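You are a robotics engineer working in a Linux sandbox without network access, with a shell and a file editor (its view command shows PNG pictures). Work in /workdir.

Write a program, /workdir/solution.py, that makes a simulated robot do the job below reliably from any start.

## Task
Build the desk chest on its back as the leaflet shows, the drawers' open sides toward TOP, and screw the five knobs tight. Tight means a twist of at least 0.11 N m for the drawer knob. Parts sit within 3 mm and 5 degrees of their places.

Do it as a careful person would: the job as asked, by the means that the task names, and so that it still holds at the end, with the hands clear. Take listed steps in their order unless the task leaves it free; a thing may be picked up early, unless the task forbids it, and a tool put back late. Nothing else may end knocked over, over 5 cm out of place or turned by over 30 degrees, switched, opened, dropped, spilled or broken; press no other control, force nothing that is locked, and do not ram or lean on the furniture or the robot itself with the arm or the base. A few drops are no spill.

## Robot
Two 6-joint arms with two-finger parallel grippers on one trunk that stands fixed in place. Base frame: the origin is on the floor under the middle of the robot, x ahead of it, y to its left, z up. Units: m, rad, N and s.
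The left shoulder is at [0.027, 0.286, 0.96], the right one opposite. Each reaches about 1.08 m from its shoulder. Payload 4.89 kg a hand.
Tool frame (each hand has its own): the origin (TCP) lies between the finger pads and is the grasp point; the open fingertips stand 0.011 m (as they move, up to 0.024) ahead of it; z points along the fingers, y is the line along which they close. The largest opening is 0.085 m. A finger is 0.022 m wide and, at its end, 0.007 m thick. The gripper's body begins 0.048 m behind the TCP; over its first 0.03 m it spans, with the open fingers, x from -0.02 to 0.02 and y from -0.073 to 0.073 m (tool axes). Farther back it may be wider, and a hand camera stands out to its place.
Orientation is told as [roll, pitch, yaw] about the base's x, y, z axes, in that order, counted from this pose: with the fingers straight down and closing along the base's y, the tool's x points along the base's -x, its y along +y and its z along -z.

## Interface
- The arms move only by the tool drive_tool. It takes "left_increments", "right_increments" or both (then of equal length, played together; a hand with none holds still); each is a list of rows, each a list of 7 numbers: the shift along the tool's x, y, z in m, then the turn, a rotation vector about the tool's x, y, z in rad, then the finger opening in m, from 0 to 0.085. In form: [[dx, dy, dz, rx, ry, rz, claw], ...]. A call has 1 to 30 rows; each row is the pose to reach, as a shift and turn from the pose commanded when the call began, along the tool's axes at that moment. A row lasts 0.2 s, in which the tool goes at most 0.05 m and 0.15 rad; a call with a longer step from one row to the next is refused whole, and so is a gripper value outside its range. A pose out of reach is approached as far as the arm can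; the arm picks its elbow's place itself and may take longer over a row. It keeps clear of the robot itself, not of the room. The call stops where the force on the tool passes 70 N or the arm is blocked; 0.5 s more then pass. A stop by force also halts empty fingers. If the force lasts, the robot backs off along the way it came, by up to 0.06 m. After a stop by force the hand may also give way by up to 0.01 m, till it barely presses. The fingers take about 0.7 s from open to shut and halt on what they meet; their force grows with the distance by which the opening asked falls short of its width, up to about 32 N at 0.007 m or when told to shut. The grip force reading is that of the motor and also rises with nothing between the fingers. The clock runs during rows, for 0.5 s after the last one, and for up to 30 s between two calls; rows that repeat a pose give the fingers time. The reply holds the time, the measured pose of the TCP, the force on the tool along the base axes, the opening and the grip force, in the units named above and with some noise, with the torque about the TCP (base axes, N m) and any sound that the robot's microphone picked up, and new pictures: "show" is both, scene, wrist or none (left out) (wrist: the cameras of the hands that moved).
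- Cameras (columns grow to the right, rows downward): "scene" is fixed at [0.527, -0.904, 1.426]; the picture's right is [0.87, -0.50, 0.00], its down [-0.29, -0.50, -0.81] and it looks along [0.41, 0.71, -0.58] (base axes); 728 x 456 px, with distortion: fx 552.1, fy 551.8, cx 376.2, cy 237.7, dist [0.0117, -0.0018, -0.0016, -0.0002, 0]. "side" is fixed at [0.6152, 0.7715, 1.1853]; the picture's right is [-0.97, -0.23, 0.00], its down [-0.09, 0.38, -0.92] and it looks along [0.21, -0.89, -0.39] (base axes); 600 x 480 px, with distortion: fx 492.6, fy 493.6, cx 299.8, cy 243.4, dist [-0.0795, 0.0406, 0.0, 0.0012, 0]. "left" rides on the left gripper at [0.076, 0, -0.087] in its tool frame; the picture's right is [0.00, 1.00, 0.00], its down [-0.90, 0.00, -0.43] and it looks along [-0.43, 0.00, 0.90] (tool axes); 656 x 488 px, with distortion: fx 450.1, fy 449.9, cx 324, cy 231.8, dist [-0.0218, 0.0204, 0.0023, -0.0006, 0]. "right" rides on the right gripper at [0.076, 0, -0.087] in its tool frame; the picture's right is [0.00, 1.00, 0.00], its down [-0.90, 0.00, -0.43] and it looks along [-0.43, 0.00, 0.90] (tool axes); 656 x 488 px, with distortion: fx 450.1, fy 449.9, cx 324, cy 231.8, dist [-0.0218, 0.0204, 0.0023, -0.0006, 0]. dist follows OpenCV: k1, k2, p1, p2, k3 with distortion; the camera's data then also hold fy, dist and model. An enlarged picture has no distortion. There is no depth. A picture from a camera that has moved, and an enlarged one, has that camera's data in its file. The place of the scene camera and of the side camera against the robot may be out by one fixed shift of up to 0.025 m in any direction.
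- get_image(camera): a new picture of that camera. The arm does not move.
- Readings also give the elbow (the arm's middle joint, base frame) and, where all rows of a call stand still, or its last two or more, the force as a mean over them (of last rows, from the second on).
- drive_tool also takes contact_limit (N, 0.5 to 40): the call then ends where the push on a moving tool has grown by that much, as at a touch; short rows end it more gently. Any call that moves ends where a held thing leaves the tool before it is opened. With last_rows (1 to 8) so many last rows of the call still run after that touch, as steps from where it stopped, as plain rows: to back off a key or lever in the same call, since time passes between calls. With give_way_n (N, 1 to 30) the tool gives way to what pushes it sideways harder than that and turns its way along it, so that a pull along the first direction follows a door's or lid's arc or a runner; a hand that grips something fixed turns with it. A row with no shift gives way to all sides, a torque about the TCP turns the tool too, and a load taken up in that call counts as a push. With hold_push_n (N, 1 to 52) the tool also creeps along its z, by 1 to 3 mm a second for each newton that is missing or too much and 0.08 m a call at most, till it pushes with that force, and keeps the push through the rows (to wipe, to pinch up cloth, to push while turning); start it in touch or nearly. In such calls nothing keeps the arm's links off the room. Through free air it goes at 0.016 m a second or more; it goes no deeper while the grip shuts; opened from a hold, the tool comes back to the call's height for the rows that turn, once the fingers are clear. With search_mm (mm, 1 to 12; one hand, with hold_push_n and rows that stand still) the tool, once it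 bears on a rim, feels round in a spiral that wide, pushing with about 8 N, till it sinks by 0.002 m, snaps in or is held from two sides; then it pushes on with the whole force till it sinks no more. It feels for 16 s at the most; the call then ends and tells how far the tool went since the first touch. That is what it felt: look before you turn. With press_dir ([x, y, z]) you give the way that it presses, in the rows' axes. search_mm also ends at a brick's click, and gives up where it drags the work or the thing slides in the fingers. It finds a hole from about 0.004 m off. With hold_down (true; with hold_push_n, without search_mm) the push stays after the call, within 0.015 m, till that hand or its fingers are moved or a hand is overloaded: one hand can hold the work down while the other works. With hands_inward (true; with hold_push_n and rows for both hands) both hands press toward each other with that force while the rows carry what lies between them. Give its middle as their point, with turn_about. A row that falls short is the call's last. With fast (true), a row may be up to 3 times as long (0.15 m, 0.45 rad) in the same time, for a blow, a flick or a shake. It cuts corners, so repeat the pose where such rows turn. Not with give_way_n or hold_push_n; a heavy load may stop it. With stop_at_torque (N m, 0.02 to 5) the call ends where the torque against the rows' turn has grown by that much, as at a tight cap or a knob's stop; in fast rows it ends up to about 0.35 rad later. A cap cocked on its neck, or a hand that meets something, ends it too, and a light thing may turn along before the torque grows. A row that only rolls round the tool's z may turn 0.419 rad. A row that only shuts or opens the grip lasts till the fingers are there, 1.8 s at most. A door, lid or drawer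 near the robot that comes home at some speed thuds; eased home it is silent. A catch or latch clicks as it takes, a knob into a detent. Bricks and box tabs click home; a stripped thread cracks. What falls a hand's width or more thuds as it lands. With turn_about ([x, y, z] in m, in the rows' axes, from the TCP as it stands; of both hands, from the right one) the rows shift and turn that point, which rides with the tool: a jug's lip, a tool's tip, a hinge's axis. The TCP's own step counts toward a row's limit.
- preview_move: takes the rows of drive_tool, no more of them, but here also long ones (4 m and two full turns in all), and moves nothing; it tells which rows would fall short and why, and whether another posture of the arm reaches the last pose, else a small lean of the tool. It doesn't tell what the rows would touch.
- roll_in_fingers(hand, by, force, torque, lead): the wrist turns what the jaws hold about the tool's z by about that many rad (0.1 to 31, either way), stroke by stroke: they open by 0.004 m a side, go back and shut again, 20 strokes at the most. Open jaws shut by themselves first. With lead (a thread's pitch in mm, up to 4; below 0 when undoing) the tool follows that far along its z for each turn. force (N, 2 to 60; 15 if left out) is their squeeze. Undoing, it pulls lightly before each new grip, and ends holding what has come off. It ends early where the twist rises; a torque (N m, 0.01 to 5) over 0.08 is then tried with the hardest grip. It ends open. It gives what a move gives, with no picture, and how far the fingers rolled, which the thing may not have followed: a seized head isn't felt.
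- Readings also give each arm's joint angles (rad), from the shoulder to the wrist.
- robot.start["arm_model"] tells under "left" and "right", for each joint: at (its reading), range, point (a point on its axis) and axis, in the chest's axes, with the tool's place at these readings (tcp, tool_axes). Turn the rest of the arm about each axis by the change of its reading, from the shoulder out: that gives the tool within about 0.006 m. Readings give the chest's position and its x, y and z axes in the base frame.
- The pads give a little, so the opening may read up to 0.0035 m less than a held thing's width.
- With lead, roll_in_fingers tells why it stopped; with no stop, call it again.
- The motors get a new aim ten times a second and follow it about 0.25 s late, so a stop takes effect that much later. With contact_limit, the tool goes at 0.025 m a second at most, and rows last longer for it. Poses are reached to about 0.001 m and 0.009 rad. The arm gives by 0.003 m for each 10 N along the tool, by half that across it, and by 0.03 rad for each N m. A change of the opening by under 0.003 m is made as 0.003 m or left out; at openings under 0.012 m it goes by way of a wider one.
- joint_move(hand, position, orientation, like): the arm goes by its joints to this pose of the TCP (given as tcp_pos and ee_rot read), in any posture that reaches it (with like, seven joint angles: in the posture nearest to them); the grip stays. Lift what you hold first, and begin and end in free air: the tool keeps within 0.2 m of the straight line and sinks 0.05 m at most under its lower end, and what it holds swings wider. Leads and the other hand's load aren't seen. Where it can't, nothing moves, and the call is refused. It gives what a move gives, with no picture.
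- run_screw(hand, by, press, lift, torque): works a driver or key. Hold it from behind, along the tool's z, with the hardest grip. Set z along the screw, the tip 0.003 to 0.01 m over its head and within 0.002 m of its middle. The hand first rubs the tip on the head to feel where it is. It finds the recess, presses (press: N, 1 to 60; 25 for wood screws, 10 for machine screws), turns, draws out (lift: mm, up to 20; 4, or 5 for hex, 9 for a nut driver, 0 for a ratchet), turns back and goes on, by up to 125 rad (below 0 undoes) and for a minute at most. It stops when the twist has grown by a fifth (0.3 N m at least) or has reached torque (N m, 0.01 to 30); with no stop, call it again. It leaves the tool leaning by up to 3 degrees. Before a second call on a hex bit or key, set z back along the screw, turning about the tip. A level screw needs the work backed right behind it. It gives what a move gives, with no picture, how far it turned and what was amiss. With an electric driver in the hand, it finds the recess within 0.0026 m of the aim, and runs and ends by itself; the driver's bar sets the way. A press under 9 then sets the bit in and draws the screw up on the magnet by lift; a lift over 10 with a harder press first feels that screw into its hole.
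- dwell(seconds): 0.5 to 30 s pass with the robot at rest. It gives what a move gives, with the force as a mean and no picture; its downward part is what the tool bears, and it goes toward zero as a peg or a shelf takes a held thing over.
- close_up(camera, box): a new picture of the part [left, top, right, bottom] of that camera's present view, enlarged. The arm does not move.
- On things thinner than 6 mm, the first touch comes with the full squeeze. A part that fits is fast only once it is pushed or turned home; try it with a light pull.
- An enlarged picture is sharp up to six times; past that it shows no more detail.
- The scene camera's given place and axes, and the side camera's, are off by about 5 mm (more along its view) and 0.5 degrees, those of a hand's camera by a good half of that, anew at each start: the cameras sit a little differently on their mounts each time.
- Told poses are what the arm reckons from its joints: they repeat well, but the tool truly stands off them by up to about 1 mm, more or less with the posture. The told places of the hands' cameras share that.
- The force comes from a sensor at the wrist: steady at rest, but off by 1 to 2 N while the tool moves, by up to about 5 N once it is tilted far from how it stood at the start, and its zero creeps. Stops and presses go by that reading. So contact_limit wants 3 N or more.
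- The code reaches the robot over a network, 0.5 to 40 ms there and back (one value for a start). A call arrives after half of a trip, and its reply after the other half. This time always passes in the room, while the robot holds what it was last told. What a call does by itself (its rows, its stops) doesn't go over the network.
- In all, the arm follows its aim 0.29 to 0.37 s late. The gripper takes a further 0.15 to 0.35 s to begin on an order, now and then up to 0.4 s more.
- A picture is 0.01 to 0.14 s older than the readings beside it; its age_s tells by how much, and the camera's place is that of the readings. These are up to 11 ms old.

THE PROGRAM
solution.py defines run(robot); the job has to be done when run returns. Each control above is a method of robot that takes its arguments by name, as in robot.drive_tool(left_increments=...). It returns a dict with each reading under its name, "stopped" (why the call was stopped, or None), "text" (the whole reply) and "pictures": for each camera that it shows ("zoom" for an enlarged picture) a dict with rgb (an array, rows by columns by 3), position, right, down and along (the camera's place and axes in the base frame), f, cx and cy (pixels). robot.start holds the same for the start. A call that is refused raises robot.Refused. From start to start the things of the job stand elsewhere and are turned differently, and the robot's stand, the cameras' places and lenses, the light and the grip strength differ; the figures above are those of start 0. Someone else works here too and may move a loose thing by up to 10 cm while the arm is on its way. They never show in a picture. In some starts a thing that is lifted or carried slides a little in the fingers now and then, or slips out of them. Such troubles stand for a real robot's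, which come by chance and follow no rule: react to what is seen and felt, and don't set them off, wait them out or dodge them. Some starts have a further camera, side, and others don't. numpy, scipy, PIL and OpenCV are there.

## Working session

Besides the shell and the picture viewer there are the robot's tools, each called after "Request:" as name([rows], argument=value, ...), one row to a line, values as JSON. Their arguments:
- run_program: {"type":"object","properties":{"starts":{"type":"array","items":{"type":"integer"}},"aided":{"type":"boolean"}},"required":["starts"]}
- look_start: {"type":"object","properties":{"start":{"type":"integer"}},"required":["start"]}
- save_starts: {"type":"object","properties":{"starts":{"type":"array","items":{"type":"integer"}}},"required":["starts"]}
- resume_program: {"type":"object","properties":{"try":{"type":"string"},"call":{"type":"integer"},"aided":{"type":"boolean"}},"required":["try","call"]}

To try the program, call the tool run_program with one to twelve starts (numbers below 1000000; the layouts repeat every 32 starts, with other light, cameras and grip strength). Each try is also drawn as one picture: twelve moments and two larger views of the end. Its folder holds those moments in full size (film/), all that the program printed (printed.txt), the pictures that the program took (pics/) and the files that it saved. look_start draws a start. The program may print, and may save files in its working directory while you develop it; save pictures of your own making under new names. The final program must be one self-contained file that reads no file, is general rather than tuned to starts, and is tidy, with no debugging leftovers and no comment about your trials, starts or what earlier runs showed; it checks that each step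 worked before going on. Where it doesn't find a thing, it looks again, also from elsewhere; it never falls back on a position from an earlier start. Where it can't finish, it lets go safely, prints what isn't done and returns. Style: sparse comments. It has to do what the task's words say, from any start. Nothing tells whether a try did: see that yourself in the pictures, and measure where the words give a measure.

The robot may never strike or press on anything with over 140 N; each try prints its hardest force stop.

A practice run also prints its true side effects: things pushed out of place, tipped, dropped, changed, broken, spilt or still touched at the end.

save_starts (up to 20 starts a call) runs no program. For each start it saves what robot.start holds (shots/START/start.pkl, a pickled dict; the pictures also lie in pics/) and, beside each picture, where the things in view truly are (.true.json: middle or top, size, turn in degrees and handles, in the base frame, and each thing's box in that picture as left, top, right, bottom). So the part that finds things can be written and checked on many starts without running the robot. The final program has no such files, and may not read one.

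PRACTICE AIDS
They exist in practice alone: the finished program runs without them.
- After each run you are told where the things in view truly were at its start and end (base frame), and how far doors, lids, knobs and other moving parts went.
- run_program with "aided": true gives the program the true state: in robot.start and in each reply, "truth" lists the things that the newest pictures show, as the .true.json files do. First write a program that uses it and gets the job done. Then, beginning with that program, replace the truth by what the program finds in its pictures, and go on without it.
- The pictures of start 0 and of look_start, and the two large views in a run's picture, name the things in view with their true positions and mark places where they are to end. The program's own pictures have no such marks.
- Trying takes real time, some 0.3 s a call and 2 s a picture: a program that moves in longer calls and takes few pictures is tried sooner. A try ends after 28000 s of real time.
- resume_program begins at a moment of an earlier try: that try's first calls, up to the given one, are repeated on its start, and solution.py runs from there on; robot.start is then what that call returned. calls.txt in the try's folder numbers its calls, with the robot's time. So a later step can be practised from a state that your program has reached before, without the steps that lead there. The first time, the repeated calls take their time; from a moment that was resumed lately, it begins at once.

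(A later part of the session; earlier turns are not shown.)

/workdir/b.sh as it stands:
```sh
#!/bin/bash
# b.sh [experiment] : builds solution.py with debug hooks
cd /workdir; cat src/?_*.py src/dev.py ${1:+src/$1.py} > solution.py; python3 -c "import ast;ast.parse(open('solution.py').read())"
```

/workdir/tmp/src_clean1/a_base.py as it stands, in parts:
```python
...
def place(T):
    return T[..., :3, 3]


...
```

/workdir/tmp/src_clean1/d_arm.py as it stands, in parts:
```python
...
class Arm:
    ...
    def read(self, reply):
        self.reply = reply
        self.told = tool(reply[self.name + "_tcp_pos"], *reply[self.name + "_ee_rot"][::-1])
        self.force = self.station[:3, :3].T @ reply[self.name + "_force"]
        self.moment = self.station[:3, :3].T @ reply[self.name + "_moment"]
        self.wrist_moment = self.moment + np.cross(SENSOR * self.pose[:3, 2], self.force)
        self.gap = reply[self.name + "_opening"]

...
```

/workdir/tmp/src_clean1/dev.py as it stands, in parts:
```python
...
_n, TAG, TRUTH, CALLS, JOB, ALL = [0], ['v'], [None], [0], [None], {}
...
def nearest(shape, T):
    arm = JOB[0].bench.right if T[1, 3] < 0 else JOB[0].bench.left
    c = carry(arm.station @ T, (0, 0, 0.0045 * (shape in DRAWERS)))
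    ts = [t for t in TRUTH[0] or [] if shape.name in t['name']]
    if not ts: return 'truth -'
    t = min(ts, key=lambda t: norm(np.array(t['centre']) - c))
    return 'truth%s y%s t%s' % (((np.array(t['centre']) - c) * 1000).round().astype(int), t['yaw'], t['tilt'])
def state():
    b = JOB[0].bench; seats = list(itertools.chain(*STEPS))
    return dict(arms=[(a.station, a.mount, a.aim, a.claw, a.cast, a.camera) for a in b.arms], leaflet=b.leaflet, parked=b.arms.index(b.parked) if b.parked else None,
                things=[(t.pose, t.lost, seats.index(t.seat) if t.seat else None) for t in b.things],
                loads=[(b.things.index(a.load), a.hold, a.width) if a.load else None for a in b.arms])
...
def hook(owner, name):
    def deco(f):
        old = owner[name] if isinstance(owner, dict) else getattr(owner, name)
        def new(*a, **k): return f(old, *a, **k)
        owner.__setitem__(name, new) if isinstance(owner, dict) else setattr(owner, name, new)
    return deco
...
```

Request:
run_program(starts=[16,17,18,19,20,21,22,23,24,25,26,27])

```text
start 16: the program ran to its end; ended at 2074 s after 1046 calls; force stops 0; side effects: none; picture: runs/052_start16/film.png
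truly, at the start (base frame, m): chest side middle [0.74, 0.37, 0.789], turned 90.0 degrees; chest side middle [0.739, 0.315, 0.789], turned -90.0 degrees; chest top middle [0.91, 0.27, 0.787], turned -90.0 degrees; chest shelf middle [0.96, 0.27, 0.787], turned -90.0 degrees; chest floor middle [0.86, 0.27, 0.787], turned -90.0 degrees; drawer divider middle [0.785, 0.26, 0.786], turned -90.0 degrees; drawer divider middle [0.785, 0.208, 0.786], turned -90.0 degrees; drawer divider middle [0.785, 0.156, 0.786], turned -90.0 degrees; chest foot middle [0.69, 0.245, 0.787], turned -90.0 degrees; chest foot middle [0.69, 0.175, 0.787], turned -90.0 degrees; small drawer middle [0.882, -0.496, 0.787], turned 43.0 degrees; small drawer middle [0.844, -0.327, 0.787], turned -46.0 degrees; small drawer middle [0.67, -0.339, 0.787], turned -64.0 degrees; wide drawer middle [1.069, -0.267, 0.787], turned 165.0 degrees; wide drawer middle [1.0, -0.416, 0.787], turned 75.0 degrees; drawer knob middle [0.709, -0.25, 0.751], turned 33.0 degrees
truly, at the end (base frame, m): chest side middle [0.85, 0.073, 0.79], turned 90.0 degrees; chest side middle [0.849, -0.174, 0.79], turned -90.0 degrees; chest top middle [0.782, -0.05, 0.792], turned -90.0 degrees; chest shelf middle [0.846, -0.05, 0.792], turned -90.0 degrees; chest floor middle [0.908, -0.05, 0.792], turned -90.0 degrees; drawer divider middle [0.877, -0.05, 0.792], turned -90.0 degrees; drawer divider middle [0.814, -0.009, 0.792], turned -90.0 degrees; drawer divider middle [0.813, -0.09, 0.792], turned -91.0 degrees; chest foot middle [0.937, 0.073, 0.792], turned -89.0 degrees; chest foot middle [0.936, -0.174, 0.792], turned -90.0 degrees; small drawer middle [0.814, -0.131, 0.797], turned -92.0 degrees; small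 drawer middle [0.814, 0.031, 0.797], turned -91.0 degrees; small drawer middle [0.814, -0.05, 0.797], turned -91.0 degrees; wide drawer middle [0.877, 0.01, 0.797], turned -90.0 degrees; wide drawer middle [0.877, -0.111, 0.797], turned -90.0 degrees; drawer knob middle [0.814, 0.031, 0.847], turned 57.0 degrees
Trouble: a knob slipped out of the fingers
Trouble: a knob does not touch the drawer
The chest is built and its knobs are tight.

start 17: the program ran to its end; ended at 3291 s after 1959 calls; force stops 0; side effects: none; picture: runs/052_start17/film.png
truly, at the start (base frame, m): chest side middle [0.74, 0.42, 0.789], turned 90.0 degrees; chest side middle [0.739, 0.365, 0.789], turned -90.0 degrees; chest top middle [0.91, 0.32, 0.787], turned -90.0 degrees; chest shelf middle [0.96, 0.32, 0.787], turned -90.0 degrees; chest floor middle [0.86, 0.32, 0.787], turned -90.0 degrees; drawer divider middle [0.785, 0.31, 0.786], turned -90.0 degrees; drawer divider middle [0.785, 0.258, 0.786], turned -90.0 degrees; drawer divider middle [0.785, 0.206, 0.786], turned -90.0 degrees; chest foot middle [0.69, 0.295, 0.787], turned -90.0 degrees; chest foot middle [0.69, 0.225, 0.787], turned -90.0 degrees; small drawer middle [0.669, -0.334, 0.787], turned 67.0 degrees; small drawer middle [1.106, -0.297, 0.787], turned -2.0 degrees; small drawer middle [0.86, -0.386, 0.787], turned 13.0 degrees; wide drawer middle [0.865, -0.239, 0.787], turned 143.0 degrees; wide drawer middle [0.895, -0.503, 0.787], turned -39.0 degrees; drawer knob middle [0.679, 0.088, 0.751], turned 49.0 degrees
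truly, at the end (base frame, m): chest side middle [0.849, 0.124, 0.79], turned 90.0 degrees; chest side middle [0.849, -0.124, 0.79], turned -90.0 degrees; chest top middle [0.781, 0.0, 0.792], turned -90.0 degrees; chest shelf middle [0.844, 0.0, 0.792], turned -90.0 degrees; chest floor middle [0.908, 0.0, 0.792], turned -90.0 degrees; drawer divider middle [0.876, 0.0, 0.792], turned -90.0 degrees; drawer divider middle [0.812, 0.041, 0.792], turned -90.0 degrees; drawer divider middle [0.813, -0.041, 0.792], turned -90.0 degrees; chest foot middle [0.935, 0.124, 0.792], turned -91.0 degrees; chest foot middle [0.936, -0.124, 0.792], turned -90.0 degrees; small drawer middle [0.813, 0.081, 0.797], turned -90.0 degrees; small drawer middle [1.106, -0.297, 0.787], turned -2.0 degrees; small drawer middle [0.813, 0.0, 0.797], turned -90.0 degrees; wide drawer middle [0.877, 0.061, 0.797], turned -90.0 degrees; wide drawer middle [0.876, -0.061, 0.797], turned -90.0 degrees; drawer knob middle [0.679, 0.088, 0.751], turned 49.0 degrees
Trouble: a wide drawer slipped out of the fingers
Trouble: there is no way to get at the drawer 5
Trouble: a small drawer is no longer where it was
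Trouble: a small drawer is no longer where it was
Trouble: a small drawer is no longer where it was
Not done: drawer 5, knob 1, knob 2, knob 3, knob 4, knob 5

start 18: the program ran to its end; ended at 1862 s after 906 calls; force stops 0; side effects: none; picture: runs/052_start18/film.png
truly, at the start (base frame, m): chest side middle [0.74, 0.37, 0.789], turned 90.0 degrees; chest side middle [0.739, 0.315, 0.789], turned -90.0 degrees; chest top middle [0.91, 0.27, 0.787], turned -90.0 degrees; chest shelf middle [0.96, 0.27, 0.787], turned -90.0 degrees; chest floor middle [0.86, 0.27, 0.787], turned -90.0 degrees; drawer divider middle [0.785, 0.26, 0.786], turned -90.0 degrees; drawer divider middle [0.785, 0.208, 0.786], turned -90.0 degrees; drawer divider middle [0.785, 0.156, 0.786], turned -90.0 degrees; chest foot middle [0.69, 0.245, 0.787], turned -90.0 degrees; chest foot middle [0.69, 0.175, 0.787], turned -90.0 degrees; small drawer middle [1.003, -0.103, 0.787], turned -112.0 degrees; small drawer middle [0.674, -0.278, 0.787], turned 147.0 degrees; small drawer middle [0.832, -0.36, 0.787], turned -47.0 degrees; wide drawer middle [1.056, -0.336, 0.787], turned -79.0 degrees; wide drawer middle [0.961, -0.52, 0.787], turned 33.0 degrees; drawer knob middle [0.856, -0.452, 0.751], turned -155.0 degrees
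truly, at the end (base frame, m): chest side middle [0.849, 0.073, 0.79], turned 90.0 degrees; chest side middle [0.849, -0.174, 0.79], turned -90.0 degrees; chest top middle [0.782, -0.05, 0.792], turned -90.0 degrees; chest shelf middle [0.845, -0.051, 0.792], turned -90.0 degrees; chest floor middle [0.908, -0.051, 0.792], turned -90.0 degrees; drawer divider middle [0.877, -0.051, 0.792], turned -90.0 degrees; drawer divider middle [0.813, -0.01, 0.792], turned -90.0 degrees; drawer divider middle [0.813, -0.091, 0.792], turned -91.0 degrees; chest foot middle [0.937, 0.073, 0.792], turned -90.0 degrees; chest foot middle [0.936, -0.174, 0.792], turned -90.0 degrees; small drawer middle [0.813, -0.05, 0.797], turned -91.0 degrees; small drawer middle [0.813, 0.031, 0.797], turned -91.0 degrees; small drawer middle [0.813, -0.131, 0.797], turned -91.0 degrees; wide drawer middle [0.877, 0.01, 0.797], turned -90.0 degrees; wide drawer middle [0.877, -0.111, 0.797], turned -90.0 degrees; drawer knob middle [0.813, -0.05, 0.847], turned -119.0 degrees
Trouble: a small drawer is no longer where it was
The chest is built and its knobs are tight.

start 19: the program ran to its end; ended at 1816 s after 864 calls; force stops 0; side effects: none; picture: runs/052_start19/film.png
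truly, at the start (base frame, m): chest side middle [0.74, 0.32, 0.789], turned 90.0 degrees; chest side middle [0.739, 0.265, 0.789], turned -90.0 degrees; chest top middle [0.91, 0.22, 0.787], turned -90.0 degrees; chest shelf middle [0.96, 0.22, 0.787], turned -90.0 degrees; chest floor middle [0.86, 0.22, 0.787], turned -90.0 degrees; drawer divider middle [0.785, 0.21, 0.786], turned -90.0 degrees; drawer divider middle [0.785, 0.158, 0.786], turned -90.0 degrees; drawer divider middle [0.785, 0.106, 0.786], turned -90.0 degrees; chest foot middle [0.69, 0.195, 0.787], turned -90.0 degrees; chest foot middle [0.69, 0.125, 0.787], turned -90.0 degrees; small drawer middle [0.658, -0.123, 0.787], turned -102.0 degrees; small drawer middle [0.813, -0.323, 0.787], turned -165.0 degrees; small drawer middle [1.036, -0.342, 0.787], turned 146.0 degrees; wide drawer middle [0.969, -0.496, 0.787], turned -166.0 degrees; wide drawer middle [0.761, -0.637, 0.787], turned -146.0 degrees; drawer knob middle [0.728, -0.015, 0.751], turned -120.0 degrees
truly, at the end (base frame, m): chest side middle [0.85, 0.023, 0.79], turned 90.0 degrees; chest side middle [0.848, -0.224, 0.79], turned -90.0 degrees; chest top middle [0.781, -0.1, 0.792], turned -90.0 degrees; chest shelf middle [0.845, -0.101, 0.792], turned -90.0 degrees; chest floor middle [0.908, -0.101, 0.792], turned -90.0 degrees; drawer divider middle [0.876, -0.101, 0.792], turned -91.0 degrees; drawer divider middle [0.813, -0.06, 0.792], turned -91.0 degrees; drawer divider middle [0.813, -0.141, 0.792], turned -91.0 degrees; chest foot middle [0.937, 0.022, 0.792], turned -91.0 degrees; chest foot middle [0.936, -0.225, 0.792], turned -89.0 degrees; small drawer middle [0.813, -0.02, 0.797], turned -91.0 degrees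; small drawer middle [0.813, -0.101, 0.797], turned -91.0 degrees; small drawer middle [0.812, -0.181, 0.797], turned -92.0 degrees; wide drawer middle [0.877, -0.041, 0.797], turned -91.0 degrees; wide drawer middle [0.876, -0.162, 0.797], turned -91.0 degrees; drawer knob middle [0.877, -0.041, 0.847], turned -122.0 degrees
The chest is built and its knobs are tight.

start 20: the program ran to its end; ended at 2089 s after 1012 calls; force stops 0; side effects: none; picture: runs/052_start20/film.png
truly, at the start (base frame, m): chest side middle [0.74, 0.37, 0.789], turned 90.0 degrees; chest side middle [0.739, 0.315, 0.789], turned -90.0 degrees; chest top middle [0.91, 0.27, 0.787], turned -90.0 degrees; chest shelf middle [0.96, 0.27, 0.787], turned -90.0 degrees; chest floor middle [0.86, 0.27, 0.787], turned -90.0 degrees; drawer divider middle [0.785, 0.26, 0.786], turned -90.0 degrees; drawer divider middle [0.785, 0.208, 0.786], turned -90.0 degrees; drawer divider middle [0.785, 0.156, 0.786], turned -90.0 degrees; chest foot middle [0.69, 0.245, 0.787], turned -90.0 degrees; chest foot middle [0.69, 0.175, 0.787], turned -90.0 degrees; small drawer middle [0.748, -0.371, 0.787], turned 128.0 degrees; small drawer middle [0.672, -0.184, 0.787], turned -142.0 degrees; small drawer middle [0.846, -0.394, 0.787], turned -108.0 degrees; wide drawer middle [1.012, -0.279, 0.787], turned 86.0 degrees; wide drawer middle [0.944, -0.444, 0.787], turned -87.0 degrees; drawer knob middle [0.927, -0.227, 0.751], turned -82.0 degrees
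truly, at the end (base frame, m): chest side middle [0.849, 0.073, 0.79], turned 90.0 degrees; chest side middle [0.848, -0.174, 0.79], turned -90.0 degrees; chest top middle [0.781, -0.05, 0.792], turned -90.0 degrees; chest shelf middle [0.845, -0.051, 0.792], turned -90.0 degrees; chest floor middle [0.908, -0.051, 0.792], turned -90.0 degrees; drawer divider middle [0.876, -0.051, 0.792], turned -90.0 degrees; drawer divider middle [0.813, -0.01, 0.792], turned -90.0 degrees; drawer divider middle [0.812, -0.091, 0.792], turned -91.0 degrees; chest foot middle [0.936, 0.073, 0.792], turned -91.0 degrees; chest foot middle [0.935, -0.174, 0.792], turned -91.0 degrees; small drawer middle [0.813, -0.05, 0.797], turned -91.0 degrees; small drawer middle [0.813, 0.031, 0.797], turned -91.0 degrees; small drawer middle [0.812, -0.131, 0.797], turned -92.0 degrees; wide drawer middle [0.876, 0.01, 0.797], turned -91.0 degrees; wide drawer middle [0.876, -0.111, 0.797], turned -91.0 degrees; drawer knob middle [0.876, 0.01, 0.847], turned -98.0 degrees
Trouble: a small drawer slipped out of the fingers
Trouble: a small drawer slipped out of the fingers
Trouble: a wide drawer is no longer where it was
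The chest is built and its knobs are tight.

start 21: the program ran to its end; ended at 1792 s after 859 calls; force stops 0; side effects: none; picture: runs/052_start21/film.png
truly, at the start (base frame, m): chest side middle [0.739, 0.37, 0.789], turned 90.0 degrees; chest side middle [0.739, 0.315, 0.789], turned -90.0 degrees; chest top middle [0.91, 0.27, 0.787], turned -90.0 degrees; chest shelf middle [0.96, 0.27, 0.787], turned -90.0 degrees; chest floor middle [0.86, 0.27, 0.787], turned -90.0 degrees; drawer divider middle [0.785, 0.26, 0.786], turned -90.0 degrees; drawer divider middle [0.785, 0.208, 0.786], turned -90.0 degrees; drawer divider middle [0.785, 0.156, 0.786], turned -90.0 degrees; chest foot middle [0.69, 0.245, 0.787], turned -90.0 degrees; chest foot middle [0.69, 0.175, 0.787], turned -90.0 degrees; small drawer middle [0.895, -0.572, 0.787], turned 69.0 degrees; small drawer middle [1.028, -0.263, 0.787], turned 80.0 degrees; small drawer middle [0.668, -0.424, 0.787], turned 168.0 degrees; wide drawer middle [0.841, -0.419, 0.787], turned -79.0 degrees; wide drawer middle [0.948, -0.433, 0.787], turned 86.0 degrees; drawer knob middle [0.654, -0.037, 0.751], turned 122.0 degrees
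truly, at the end (base frame, m): chest side middle [0.85, 0.074, 0.79], turned 90.0 degrees; chest side middle [0.848, -0.174, 0.79], turned -90.0 degrees; chest top middle [0.781, -0.05, 0.792], turned -90.0 degrees; chest shelf middle [0.845, -0.05, 0.792], turned -90.0 degrees; chest floor middle [0.908, -0.05, 0.792], turned -90.0 degrees; drawer divider middle [0.876, -0.05, 0.792], turned -90.0 degrees; drawer divider middle [0.813, -0.009, 0.792], turned -91.0 degrees; drawer divider middle [0.813, -0.09, 0.792], turned -91.0 degrees; chest foot middle [0.936, 0.073, 0.792], turned -90.0 degrees; chest foot middle [0.935, -0.174, 0.792], turned -90.0 degrees; small drawer middle [0.813, -0.131, 0.797], turned -92.0 degrees; small drawer middle [0.814, 0.031, 0.797], turned -92.0 degrees; small drawer middle [0.813, -0.05, 0.797], turned -91.0 degrees; wide drawer middle [0.877, 0.011, 0.797], turned -91.0 degrees; wide drawer middle [0.876, -0.111, 0.797], turned -91.0 degrees; drawer knob middle [0.877, 0.011, 0.847], turned 123.0 degrees
The chest is built and its knobs are tight.

start 22: the program ran to its end; ended at 2087 s after 1007 calls; force stops 0; side effects: none; picture: runs/052_start22/film.png
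truly, at the start (base frame, m): chest side middle [0.74, 0.47, 0.789], turned 90.0 degrees; chest side middle [0.739, 0.415, 0.789], turned -90.0 degrees; chest top middle [0.91, 0.37, 0.787], turned -90.0 degrees; chest shelf middle [0.96, 0.37, 0.787], turned -90.0 degrees; chest floor middle [0.86, 0.37, 0.787], turned -90.0 degrees; drawer divider middle [0.785, 0.36, 0.786], turned -90.0 degrees; drawer divider middle [0.785, 0.308, 0.786], turned -90.0 degrees; drawer divider middle [0.785, 0.256, 0.786], turned -90.0 degrees; chest foot middle [0.69, 0.345, 0.787], turned -90.0 degrees; chest foot middle [0.69, 0.275, 0.787], turned -90.0 degrees; small drawer middle [0.843, -0.298, 0.787], turned -101.0 degrees; small drawer middle [0.734, -0.317, 0.787], turned 59.0 degrees; small drawer middle [1.026, -0.382, 0.787], turned 0.0 degrees; wide drawer middle [1.01, -0.028, 0.787], turned 76.0 degrees; wide drawer middle [0.902, -0.462, 0.787], turned 98.0 degrees; drawer knob middle [0.986, -0.275, 0.751], turned 37.0 degrees
truly, at the end (base frame, m): chest side middle [0.85, 0.173, 0.79], turned 90.0 degrees; chest side middle [0.848, -0.074, 0.79], turned -90.0 degrees; chest top middle [0.781, 0.05, 0.792], turned -90.0 degrees; chest shelf middle [0.845, 0.049, 0.792], turned -90.0 degrees; chest floor middle [0.908, 0.05, 0.792], turned -90.0 degrees; drawer divider middle [0.877, 0.049, 0.792], turned -90.0 degrees; drawer divider middle [0.813, 0.09, 0.792], turned -91.0 degrees; drawer divider middle [0.813, 0.009, 0.792], turned -91.0 degrees; chest foot middle [0.936, 0.173, 0.792], turned -91.0 degrees; chest foot middle [0.936, -0.074, 0.792], turned -90.0 degrees; small drawer middle [0.813, 0.13, 0.797], turned -91.0 degrees; small drawer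 middle [0.813, 0.049, 0.797], turned -91.0 degrees; small drawer middle [0.813, -0.031, 0.797], turned -92.0 degrees; wide drawer middle [0.876, -0.012, 0.797], turned -91.0 degrees; wide drawer middle [0.877, 0.11, 0.797], turned -91.0 degrees; drawer knob middle [0.813, 0.049, 0.847], turned 64.0 degrees
Trouble: a small drawer slipped out of the fingers
Trouble: a small drawer slipped out of the fingers
Trouble: a wide drawer slipped out of the fingers
The chest is built and its knobs are tight.

start 23: the program ran to its end; ended at 1930 s after 919 calls; force stops 0; side effects: none; picture: runs/052_start23/film.png
truly, at the start (base frame, m): chest side middle [0.739, 0.37, 0.789], turned 90.0 degrees; chest side middle [0.739, 0.315, 0.789], turned -90.0 degrees; chest top middle [0.91, 0.27, 0.787], turned -90.0 degrees; chest shelf middle [0.96, 0.27, 0.787], turned -90.0 degrees; chest floor middle [0.86, 0.27, 0.787], turned -90.0 degrees; drawer divider middle [0.785, 0.26, 0.786], turned -90.0 degrees; drawer divider middle [0.785, 0.208, 0.786], turned -90.0 degrees; drawer divider middle [0.785, 0.156, 0.786], turned -90.0 degrees; chest foot middle [0.69, 0.245, 0.787], turned -90.0 degrees; chest foot middle [0.69, 0.175, 0.787], turned -90.0 degrees; small drawer middle [0.974, -0.404, 0.787], turned -46.0 degrees; small drawer middle [0.739, -0.414, 0.787], turned 87.0 degrees; small drawer middle [0.774, -0.312, 0.787], turned 73.0 degrees; wide drawer middle [0.704, -0.136, 0.787], turned -93.0 degrees; wide drawer middle [0.633, -0.319, 0.787], turned 86.0 degrees; drawer knob middle [0.71, -0.531, 0.751], turned 59.0 degrees
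truly, at the end (base frame, m): chest side middle [0.851, 0.074, 0.79], turned 90.0 degrees; chest side middle [0.848, -0.173, 0.79], turned -90.0 degrees; chest top middle [0.782, -0.049, 0.792], turned -91.0 degrees; chest shelf middle [0.845, -0.05, 0.792], turned -91.0 degrees; chest floor middle [0.908, -0.05, 0.792], turned -90.0 degrees; drawer divider middle [0.876, -0.05, 0.792], turned -91.0 degrees; drawer divider middle [0.813, -0.009, 0.792], turned -91.0 degrees; drawer divider middle [0.813, -0.09, 0.792], turned -91.0 degrees; chest foot middle [0.937, 0.073, 0.792], turned -90.0 degrees; chest foot middle [0.936, -0.174, 0.792], turned -90.0 degrees; small drawer middle [0.813, -0.049, 0.797], turned -91.0 degrees; small drawer middle [0.813, -0.13, 0.797], turned -92.0 degrees; small drawer middle [0.814, 0.031, 0.797], turned -92.0 degrees; wide drawer middle [0.877, 0.011, 0.797], turned -91.0 degrees; wide drawer middle [0.876, -0.11, 0.797], turned -91.0 degrees; drawer knob middle [0.813, -0.13, 0.847], turned 43.0 degrees
Trouble: a knob slipped out of the fingers
The chest is built and its knobs are tight.

start 24: the program ran to its end; ended at 2199 s after 1126 calls; force stops 0; side effects: none; picture: runs/052_start24/film.png
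truly, at the start (base frame, m): chest side middle [0.739, 0.47, 0.789], turned 90.0 degrees; chest side middle [0.739, 0.415, 0.789], turned -90.0 degrees; chest top middle [0.91, 0.37, 0.787], turned -90.0 degrees; chest shelf middle [0.96, 0.37, 0.787], turned -90.0 degrees; chest floor middle [0.86, 0.37, 0.787], turned -90.0 degrees; drawer divider middle [0.785, 0.36, 0.786], turned -90.0 degrees; drawer divider middle [0.785, 0.308, 0.786], turned -90.0 degrees; drawer divider middle [0.785, 0.256, 0.786], turned -90.0 degrees; chest foot middle [0.69, 0.345, 0.787], turned -90.0 degrees; chest foot middle [0.69, 0.275, 0.787], turned -90.0 degrees; small drawer middle [0.776, -0.195, 0.787], turned 88.0 degrees; small drawer middle [1.082, -0.209, 0.787], turned 111.0 degrees; small drawer middle [0.916, -0.458, 0.787], turned -116.0 degrees; wide drawer middle [0.933, -0.185, 0.787], turned -91.0 degrees; wide drawer middle [0.853, -0.317, 0.787], turned 168.0 degrees; drawer knob middle [0.675, 0.131, 0.751], turned -135.0 degrees
truly, at the end (base frame, m): chest side middle [0.85, 0.174, 0.79], turned 90.0 degrees; chest side middle [0.848, -0.074, 0.79], turned -90.0 degrees; chest top middle [0.781, 0.05, 0.792], turned -91.0 degrees; chest shelf middle [0.845, 0.05, 0.792], turned -90.0 degrees; chest floor middle [0.908, 0.05, 0.792], turned -91.0 degrees; drawer divider middle [0.876, 0.05, 0.792], turned -90.0 degrees; drawer divider middle [0.814, 0.091, 0.792], turned -90.0 degrees; drawer divider middle [0.812, 0.01, 0.792], turned -90.0 degrees; chest foot middle [0.937, 0.173, 0.792], turned -91.0 degrees; chest foot middle [0.935, -0.074, 0.792], turned -88.0 degrees; small drawer middle [0.814, 0.131, 0.797], turned -91.0 degrees; small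 drawer middle [0.813, 0.05, 0.797], turned -91.0 degrees; small drawer middle [0.812, -0.031, 0.797], turned -92.0 degrees; wide drawer middle [0.875, -0.01, 0.797], turned -91.0 degrees; wide drawer middle [0.877, 0.11, 0.797], turned -91.0 degrees; drawer knob middle [0.875, -0.01, 0.847], turned -146.0 degrees
Trouble: the fingers did not get hold of a knob
Trouble: the fingers did not get hold of a knob
Trouble: the fingers did not get hold of a knob
Trouble: the fingers did not get hold of a knob
Trouble: the fingers did not get hold of a knob
Trouble: the fingers did not get hold of a knob
The chest is built and its knobs are tight.

start 25: the program ran to its end; ended at 1805 s after 887 calls; force stops 0; side effects: none; picture: runs/052_start25/film.png
truly, at the start (base frame, m): chest side middle [0.74, 0.37, 0.789], turned 90.0 degrees; chest side middle [0.739, 0.315, 0.789], turned -90.0 degrees; chest top middle [0.91, 0.27, 0.787], turned -90.0 degrees; chest shelf middle [0.96, 0.27, 0.787], turned -90.0 degrees; chest floor middle [0.86, 0.27, 0.787], turned -90.0 degrees; drawer divider middle [0.785, 0.26, 0.786], turned -90.0 degrees; drawer divider middle [0.785, 0.208, 0.786], turned -90.0 degrees; drawer divider middle [0.785, 0.156, 0.786], turned -90.0 degrees; chest foot middle [0.69, 0.245, 0.787], turned -90.0 degrees; chest foot middle [0.69, 0.175, 0.787], turned -90.0 degrees; small drawer middle [0.766, -0.322, 0.787], turned -51.0 degrees; small drawer middle [0.663, -0.122, 0.787], turned 41.0 degrees; small drawer middle [0.714, -0.449, 0.787], turned 30.0 degrees; wide drawer middle [0.965, -0.3, 0.787], turned -163.0 degrees; wide drawer middle [1.077, -0.438, 0.787], turned 152.0 degrees; drawer knob middle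 [0.733, -0.107, 0.751], turned 176.0 degrees
truly, at the end (base frame, m): chest side middle [0.849, 0.073, 0.79], turned 90.0 degrees; chest side middle [0.848, -0.174, 0.79], turned -90.0 degrees; chest top middle [0.781, -0.049, 0.792], turned -90.0 degrees; chest shelf middle [0.845, -0.05, 0.792], turned -90.0 degrees; chest floor middle [0.908, -0.05, 0.792], turned -90.0 degrees; drawer divider middle [0.876, -0.05, 0.792], turned -91.0 degrees; drawer divider middle [0.813, -0.009, 0.792], turned -91.0 degrees; drawer divider middle [0.813, -0.09, 0.792], turned -91.0 degrees; chest foot middle [0.936, 0.073, 0.792], turned -90.0 degrees; chest foot middle [0.935, -0.174, 0.792], turned -90.0 degrees; small drawer middle [0.813, -0.049, 0.797], turned -91.0 degrees; small drawer middle [0.813, 0.031, 0.797], turned -91.0 degrees; small drawer middle [0.813, -0.13, 0.797], turned -92.0 degrees; wide drawer middle [0.876, 0.011, 0.797], turned -91.0 degrees; wide drawer middle [0.876, -0.111, 0.797], turned -91.0 degrees; drawer knob middle [0.876, 0.011, 0.847], turned 117.0 degrees
The chest is built and its knobs are tight.

start 26: the program ran to its end; ended at 1833 s after 860 calls; force stops 0; side effects: none; picture: runs/052_start26/film.png
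truly, at the start (base frame, m): chest side middle [0.74, 0.37, 0.789], turned 90.0 degrees; chest side middle [0.739, 0.315, 0.789], turned -90.0 degrees; chest top middle [0.91, 0.27, 0.787], turned -90.0 degrees; chest shelf middle [0.96, 0.27, 0.787], turned -90.0 degrees; chest floor middle [0.86, 0.27, 0.787], turned -90.0 degrees; drawer divider middle [0.785, 0.26, 0.786], turned -90.0 degrees; drawer divider middle [0.785, 0.208, 0.786], turned -90.0 degrees; drawer divider middle [0.785, 0.156, 0.786], turned -90.0 degrees; chest foot middle [0.69, 0.245, 0.787], turned -90.0 degrees; chest foot middle [0.69, 0.175, 0.787], turned -90.0 degrees; small drawer middle [0.701, -0.337, 0.787], turned -78.0 degrees; small drawer middle [0.881, -0.31, 0.787], turned -30.0 degrees; small drawer middle [0.719, -0.466, 0.787], turned 50.0 degrees; wide drawer middle [0.985, -0.282, 0.787], turned -92.0 degrees; wide drawer middle [0.824, -0.447, 0.787], turned -87.0 degrees; drawer knob middle [0.774, -0.302, 0.751], turned -10.0 degrees
truly, at the end (base frame, m): chest side middle [0.849, 0.073, 0.79], turned 90.0 degrees; chest side middle [0.849, -0.174, 0.79], turned -90.0 degrees; chest top middle [0.781, -0.051, 0.792], turned -90.0 degrees; chest shelf middle [0.845, -0.051, 0.792], turned -90.0 degrees; chest floor middle [0.907, -0.051, 0.792], turned -90.0 degrees; drawer divider middle [0.876, -0.05, 0.792], turned -90.0 degrees; drawer divider middle [0.813, -0.01, 0.792], turned -90.0 degrees; drawer divider middle [0.813, -0.091, 0.792], turned -91.0 degrees; chest foot middle [0.935, 0.073, 0.792], turned -90.0 degrees; chest foot middle [0.936, -0.174, 0.792], turned -90.0 degrees; small drawer middle [0.813, -0.051, 0.797], turned -91.0 degrees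; small drawer middle [0.813, 0.031, 0.797], turned -91.0 degrees; small drawer middle [0.813, -0.132, 0.797], turned -91.0 degrees; wide drawer middle [0.876, 0.01, 0.797], turned -90.0 degrees; wide drawer middle [0.876, -0.111, 0.797], turned -90.0 degrees; drawer knob middle [0.813, 0.031, 0.847], turned 23.0 degrees
The chest is built and its knobs are tight.

start 27: the program ran to its end; ended at 1922 s after 938 calls; force stops 0; side effects: none; picture: runs/052_start27/film.png
truly, at the start (base frame, m): chest side middle [0.74, 0.42, 0.789], turned 90.0 degrees; chest side middle [0.739, 0.365, 0.789], turned -90.0 degrees; chest top middle [0.91, 0.32, 0.787], turned -90.0 degrees; chest shelf middle [0.96, 0.32, 0.787], turned -90.0 degrees; chest floor middle [0.86, 0.32, 0.787], turned -90.0 degrees; drawer divider middle [0.785, 0.31, 0.786], turned -90.0 degrees; drawer divider middle [0.785, 0.258, 0.786], turned -90.0 degrees; drawer divider middle [0.785, 0.206, 0.786], turned -90.0 degrees; chest foot middle [0.69, 0.295, 0.787], turned -90.0 degrees; chest foot middle [0.69, 0.225, 0.787], turned -90.0 degrees; small drawer middle [0.708, -0.338, 0.787], turned -90.0 degrees; small drawer middle [0.81, -0.309, 0.787], turned -63.0 degrees; small drawer middle [0.681, -0.486, 0.787], turned 78.0 degrees; wide drawer middle [0.983, -0.256, 0.787], turned -100.0 degrees; wide drawer middle [1.002, -0.379, 0.787], turned 0.0 degrees; drawer knob middle [0.686, 0.054, 0.751], turned 85.0 degrees
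truly, at the end (base frame, m): chest side middle [0.849, 0.123, 0.79], turned 90.0 degrees; chest side middle [0.849, -0.124, 0.79], turned -90.0 degrees; chest top middle [0.781, -0.001, 0.792], turned -90.0 degrees; chest shelf middle [0.845, -0.001, 0.792], turned -90.0 degrees; chest floor middle [0.908, -0.001, 0.792], turned -90.0 degrees; drawer divider middle [0.876, -0.001, 0.792], turned -90.0 degrees; drawer divider middle [0.813, 0.04, 0.792], turned -90.0 degrees; drawer divider middle [0.813, -0.041, 0.792], turned -91.0 degrees; chest foot middle [0.936, 0.123, 0.792], turned -90.0 degrees; chest foot middle [0.935, -0.124, 0.792], turned -89.0 degrees; small drawer middle [0.813, -0.001, 0.797], turned -91.0 degrees; small drawer middle [0.813, 0.08, 0.797], turned -91.0 degrees; small drawer middle [0.813, -0.082, 0.797], turned -92.0 degrees; wide drawer middle [0.876, 0.059, 0.797], turned -90.0 degrees; wide drawer middle [0.876, -0.062, 0.797], turned -91.0 degrees; drawer knob middle [0.876, 0.059, 0.847], turned 80.0 degrees
Trouble: there is no way to get at the drawer 5
The chest is built and its knobs are tight.
```

View /workdir/runs/052_start17/film.png

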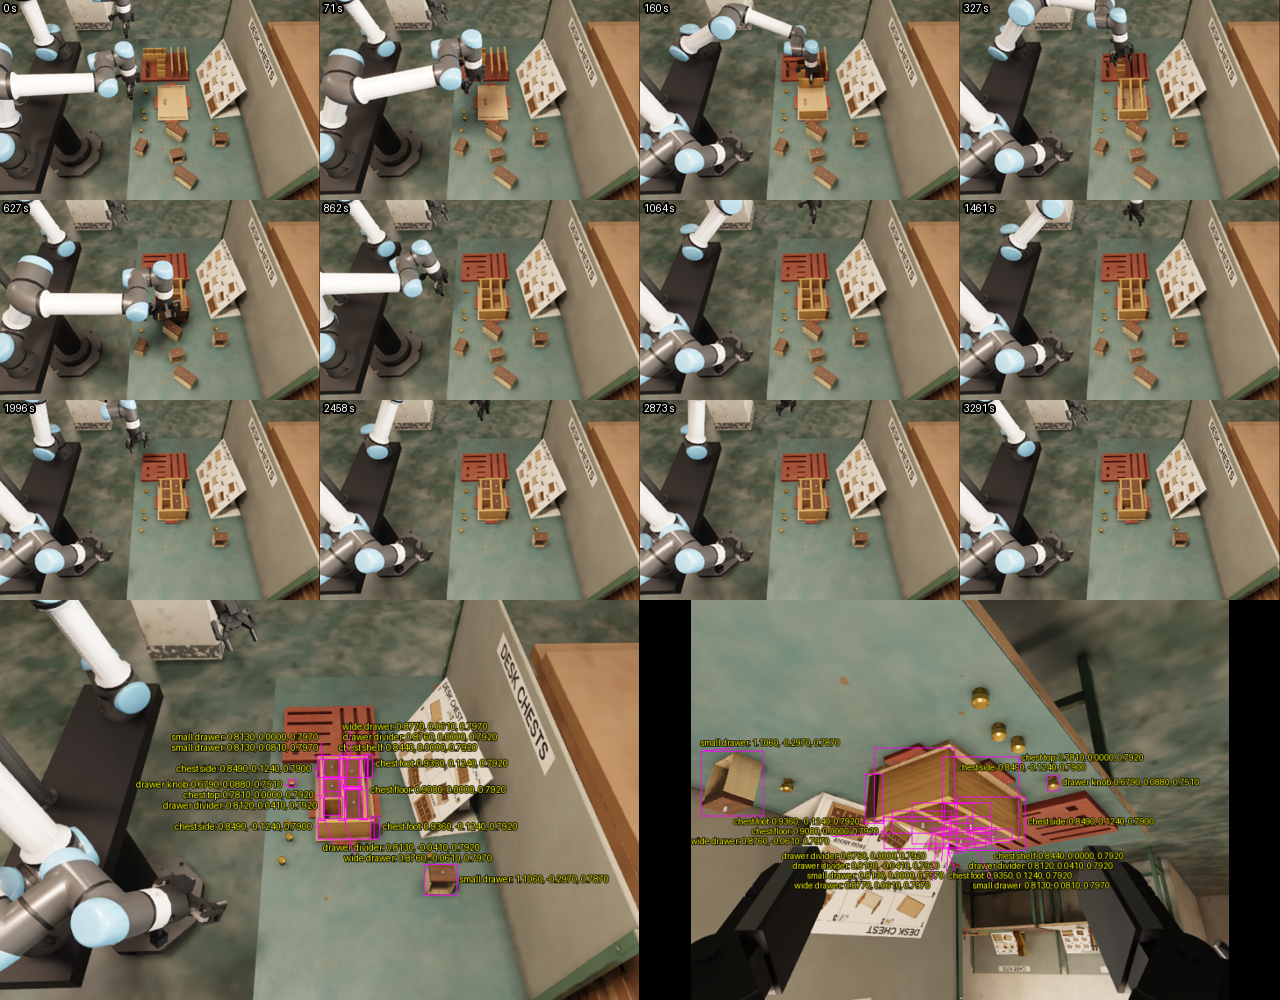

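```bash
cd /workdir; ls runs/052_start17; ls runs/052_start17/pics | wc -l; ls runs/052_start17/pics | sed -n '1,6p'; sed -n '1,4p;50,52p' runs/052_start17/calls.txt | cut -c1-200
```

```text
calls.txt
film
film.png
pics
printed.txt
solution.py
1796
000_left.json
000_left.png
000_right.json
000_right.png
000_scene.json
000_scene.png
1 3.3 s drive_tool
2 3.3 s close_up
3 6.5 s drive_tool
4 6.5 s get_image
50 70.7 s get_image
51 79.6 s drive_tool
52 79.6 s close_up
```

```bash
cd /workdir; cat > src/x8.py <<'EOF'
@hook(Job, 'advance')
def _(old, self):
    pickle.dump(state(), open('state_%d.pkl' % CALLS[0], 'wb'))
    for t in self.bench.things[10:]: L('THING', t.shape.name, t.lost, t.pose, nearest(t.shape, t.pose))
    raise RuntimeError('enough')
@hook(Scene, 'ranked')
def _(old, self, shape, poses):
    r = old(self, shape, poses); L(' ranked', shape.name, [(round(float(s), 2), *(place(T)[:2] * 1000).round().astype(int).tolist()) for s, T in r]); return r
EOF
./b.sh x8; python3 - <<'EOF'
import re
for s in (17,27):
    L=open(f'/workdir/runs/052_start{s}/calls.txt').read().split('\n')
    t=[(int(l.split()[0]),float(l.split()[1]),l.split()[3]) for l in L if l]
    # runs of look-only calls
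    run=0;st=None
    for i,(n,tt,k) in enumerate(t):
        if k=='get_image' and i>=2 and t[i-2][2]=='get_image': 
            if not run: st=tt
            run+=1
        elif k!='drive_tool' or (i and t[i-1][2]=='drive_tool' and t[i-2][2]=='drive_tool'):
            if run>9: print(s,'looks',run,st,tt)
            run=0
EOF
```

```text
17 looks 13 38.1 79.6
17 looks 98 614.1 979.6
17 looks 37 986.0 1108.1
17 looks 77 1113.7 1378.9
17 looks 34 1385.3 1493.8
17 looks 78 1724.1 1989.4
17 looks 34 1995.8 2109.2
17 looks 77 2114.7 2386.1
17 looks 36 2392.5 2503.4
17 looks 81 2512.9 2781.1
17 looks 44 2787.5 2921.2
17 looks 76 2928.6 3173.6
27 looks 13 37.1 78.5
27 looks 45 799.9 947.2
```

Request:
run_program(starts=[17,27,24,25], aided=true)

```text
start 17: the program ran to its end; ended at 81 s after 52 calls; force stops 0; side effects: none; picture: runs/053_start17/film.png
truly, at the start (base frame, m): chest side middle [0.74, 0.42, 0.789], turned 90.0 degrees; chest side middle [0.739, 0.365, 0.789], turned -90.0 degrees; chest top middle [0.91, 0.32, 0.787], turned -90.0 degrees; chest shelf middle [0.96, 0.32, 0.787], turned -90.0 degrees; chest floor middle [0.86, 0.32, 0.787], turned -90.0 degrees; drawer divider middle [0.785, 0.31, 0.786], turned -90.0 degrees; drawer divider middle [0.785, 0.258, 0.786], turned -90.0 degrees; drawer divider middle [0.785, 0.206, 0.786], turned -90.0 degrees; chest foot middle [0.69, 0.295, 0.787], turned -90.0 degrees; chest foot middle [0.69, 0.225, 0.787], turned -90.0 degrees; small drawer middle [0.669, -0.334, 0.787], turned 67.0 degrees; small drawer middle [1.106, -0.297, 0.787], turned -2.0 degrees; small drawer middle [0.86, -0.386, 0.787], turned 13.0 degrees; wide drawer middle [0.865, -0.239, 0.787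], turned 143.0 degrees; wide drawer middle [0.895, -0.503, 0.787], turned -39.0 degrees; drawer knob middle [0.679, 0.088, 0.751], turned 49.0 degrees
truly, at the end (base frame, m): chest side middle [0.74, 0.42, 0.789], turned 90.0 degrees; chest side middle [0.739, 0.365, 0.789], turned -90.0 degrees; chest top middle [0.91, 0.32, 0.787], turned -90.0 degrees; chest shelf middle [0.96, 0.32, 0.787], turned -90.0 degrees; chest floor middle [0.86, 0.32, 0.787], turned -90.0 degrees; drawer divider middle [0.785, 0.31, 0.786], turned -90.0 degrees; drawer divider middle [0.785, 0.258, 0.786], turned -90.0 degrees; drawer divider middle [0.785, 0.206, 0.786], turned -90.0 degrees; chest foot middle [0.69, 0.295, 0.787], turned -90.0 degrees; chest foot middle [0.69, 0.225, 0.787], turned -90.0 degrees; small drawer middle [0.669, -0.334, 0.787], turned 67.0 degrees; small drawer middle [1.106, -0.297, 0.787], turned -2.0 degrees; small drawer middle [0.86, -0.386, 0.787], turned 13.0 degrees; wide drawer middle [0.865, -0.239, 0.787], turned 143.0 degrees; wide drawer middle [0.895, -0.503, 0.787], turned -39.0 degrees; drawer knob middle [0.679, 0.088, 0.751], turned 49.0 degrees
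Stopped: enough
Not done: right side, left side, floor, top, shelf, right divider, left divider, lower divider, right foot, left foot, drawer 1, drawer 2, drawer 3, drawer 4, drawer 5, knob 1, knob 2, knob 3, knob 4, knob 5

start 27: the program ran to its end; ended at 80 s after 52 calls; force stops 0; side effects: none; picture: runs/053_start27/film.png
truly, at the start (base frame, m): chest side middle [0.74, 0.42, 0.789], turned 90.0 degrees; chest side middle [0.739, 0.365, 0.789], turned -90.0 degrees; chest top middle [0.91, 0.32, 0.787], turned -90.0 degrees; chest shelf middle [0.96, 0.32, 0.787], turned -90.0 degrees; chest floor middle [0.86, 0.32, 0.787], turned -90.0 degrees; drawer divider middle [0.785, 0.31, 0.786], turned -90.0 degrees; drawer divider middle [0.785, 0.258, 0.786], turned -90.0 degrees; drawer divider middle [0.785, 0.206, 0.786], turned -90.0 degrees; chest foot middle [0.69, 0.295, 0.787], turned -90.0 degrees; chest foot middle [0.69, 0.225, 0.787], turned -90.0 degrees; small drawer middle [0.708, -0.338, 0.787], turned -90.0 degrees; small drawer middle [0.81, -0.309, 0.787], turned -63.0 degrees; small drawer middle [0.681, -0.486, 0.787], turned 78.0 degrees; wide drawer middle [0.983, -0.256, 0.787], turned -100.0 degrees; wide drawer middle [1.002, -0.379, 0.787], turned 0.0 degrees; drawer knob middle [0.686, 0.054, 0.751], turned 85.0 degrees
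truly, at the end (base frame, m): chest side middle [0.74, 0.42, 0.789], turned 90.0 degrees; chest side middle [0.739, 0.365, 0.789], turned -90.0 degrees; chest top middle [0.91, 0.32, 0.787], turned -90.0 degrees; chest shelf middle [0.96, 0.32, 0.787], turned -90.0 degrees; chest floor middle [0.86, 0.32, 0.787], turned -90.0 degrees; drawer divider middle [0.785, 0.31, 0.786], turned -90.0 degrees; drawer divider middle [0.785, 0.258, 0.786], turned -90.0 degrees; drawer divider middle [0.785, 0.206, 0.786], turned -90.0 degrees; chest foot middle [0.69, 0.295, 0.787], turned -90.0 degrees; chest foot middle [0.69, 0.225, 0.787], turned -90.0 degrees; small drawer middle [0.708, -0.338, 0.787], turned -90.0 degrees; small drawer middle [0.81, -0.309, 0.787], turned -63.0 degrees; small drawer middle [0.681, -0.486, 0.787], turned 78.0 degrees; wide drawer middle [0.983, -0.256, 0.787], turned -100.0 degrees; wide drawer middle [1.002, -0.379, 0.787], turned 0.0 degrees; drawer knob middle [0.686, 0.054, 0.751], turned 85.0 degrees
Stopped: enough
Not done: right side, left side, floor, top, shelf, right divider, left divider, lower divider, right foot, left foot, drawer 1, drawer 2, drawer 3, drawer 4, drawer 5, knob 1, knob 2, knob 3, knob 4, knob 5

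start 24: the program ran to its end; ended at 79 s after 52 calls; force stops 0; side effects: none; picture: runs/053_start24/film.png
truly, at the start (base frame, m): chest side middle [0.739, 0.47, 0.789], turned 90.0 degrees; chest side middle [0.739, 0.415, 0.789], turned -90.0 degrees; chest top middle [0.91, 0.37, 0.787], turned -90.0 degrees; chest shelf middle [0.96, 0.37, 0.787], turned -90.0 degrees; chest floor middle [0.86, 0.37, 0.787], turned -90.0 degrees; drawer divider middle [0.785, 0.36, 0.786], turned -90.0 degrees; drawer divider middle [0.785, 0.308, 0.786], turned -90.0 degrees; drawer divider middle [0.785, 0.256, 0.786], turned -90.0 degrees; chest foot middle [0.69, 0.345, 0.787], turned -90.0 degrees; chest foot middle [0.69, 0.275, 0.787], turned -90.0 degrees; small drawer middle [0.776, -0.195, 0.787], turned 88.0 degrees; small drawer middle [1.082, -0.209, 0.787], turned 111.0 degrees; small drawer middle [0.916, -0.458, 0.787], turned -116.0 degrees; wide drawer middle [0.933, -0.185, 0.787], turned -91.0 degrees; wide drawer middle [0.853, -0.317, 0.787], turned 168.0 degrees; drawer knob middle [0.675, 0.131, 0.751], turned -135.0 degrees
truly, at the end (base frame, m): chest side middle [0.739, 0.47, 0.789], turned 90.0 degrees; chest side middle [0.739, 0.415, 0.789], turned -90.0 degrees; chest top middle [0.91, 0.37, 0.787], turned -90.0 degrees; chest shelf middle [0.96, 0.37, 0.787], turned -90.0 degrees; chest floor middle [0.86, 0.37, 0.787], turned -90.0 degrees; drawer divider middle [0.785, 0.36, 0.786], turned -90.0 degrees; drawer divider middle [0.785, 0.308, 0.786], turned -90.0 degrees; drawer divider middle [0.785, 0.256, 0.786], turned -90.0 degrees; chest foot middle [0.69, 0.345, 0.787], turned -90.0 degrees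; chest foot middle [0.69, 0.275, 0.787], turned -90.0 degrees; small drawer middle [0.776, -0.195, 0.787], turned 88.0 degrees; small drawer middle [1.082, -0.209, 0.787], turned 111.0 degrees; small drawer middle [0.916, -0.458, 0.787], turned -116.0 degrees; wide drawer middle [0.933, -0.185, 0.787], turned -91.0 degrees; wide drawer middle [0.853, -0.317, 0.787], turned 168.0 degrees; drawer knob middle [0.675, 0.131, 0.751], turned -135.0 degrees
Stopped: enough
Not done: right side, left side, floor, top, shelf, right divider, left divider, lower divider, right foot, left foot, drawer 1, drawer 2, drawer 3, drawer 4, drawer 5, knob 1, knob 2, knob 3, knob 4, knob 5

start 25: the program ran to its end; ended at 79 s after 52 calls; force stops 0; side effects: none; picture: runs/053_start25/film.png
truly, at the start (base frame, m): chest side middle [0.74, 0.37, 0.789], turned 90.0 degrees; chest side middle [0.739, 0.315, 0.789], turned -90.0 degrees; chest top middle [0.91, 0.27, 0.787], turned -90.0 degrees; chest shelf middle [0.96, 0.27, 0.787], turned -90.0 degrees; chest floor middle [0.86, 0.27, 0.787], turned -90.0 degrees; drawer divider middle [0.785, 0.26, 0.786], turned -90.0 degrees; drawer divider middle [0.785, 0.208, 0.786], turned -90.0 degrees; drawer divider middle [0.785, 0.156, 0.786], turned -90.0 degrees; chest foot middle [0.69, 0.245, 0.787], turned -90.0 degrees; chest foot middle [0.69, 0.175, 0.787], turned -90.0 degrees; small drawer middle [0.766, -0.322, 0.787], turned -51.0 degrees; small drawer middle [0.663, -0.122, 0.787], turned 41.0 degrees; small drawer middle [0.714, -0.449, 0.787], turned 30.0 degrees; wide drawer middle [0.965, -0.3, 0.787], turned -163.0 degrees; wide drawer middle [1.077, -0.438, 0.787], turned 152.0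 degrees; drawer knob middle [0.733, -0.107, 0.751], turned 176.0 degrees
truly, at the end (base frame, m): chest side middle [0.74, 0.37, 0.789], turned 90.0 degrees; chest side middle [0.739, 0.315, 0.789], turned -90.0 degrees; chest top middle [0.91, 0.27, 0.787], turned -90.0 degrees; chest shelf middle [0.96, 0.27, 0.787], turned -90.0 degrees; chest floor middle [0.86, 0.27, 0.787], turned -90.0 degrees; drawer divider middle [0.785, 0.26, 0.786], turned -90.0 degrees; drawer divider middle [0.785, 0.208, 0.786], turned -90.0 degrees; drawer divider middle [0.785, 0.156, 0.786], turned -90.0 degrees; chest foot middle [0.69, 0.245, 0.787], turned -90.0 degrees; chest foot middle [0.69, 0.175, 0.787], turned -90.0 degrees; small drawer middle [0.766, -0.322, 0.787], turned -51.0 degrees; small drawer middle [0.663, -0.122, 0.787], turned 41.0 degrees; small drawer middle [0.714, -0.449, 0.787], turned 30.0 degrees; wide drawer middle [0.965, -0.3, 0.787], turned -163.0 degrees; wide drawer middle [1.077, -0.438, 0.787], turned 152.0 degrees; drawer knob middle [0.733, -0.107, 0.751], turned 176.0 degrees
Stopped: enough
Not done: right side, left side, floor, top, shelf, right divider, left divider, lower divider, right foot, left foot, drawer 1, drawer 2, drawer 3, drawer 4, drawer 5, knob 1, knob 2, knob 3, knob 4, knob 5
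```

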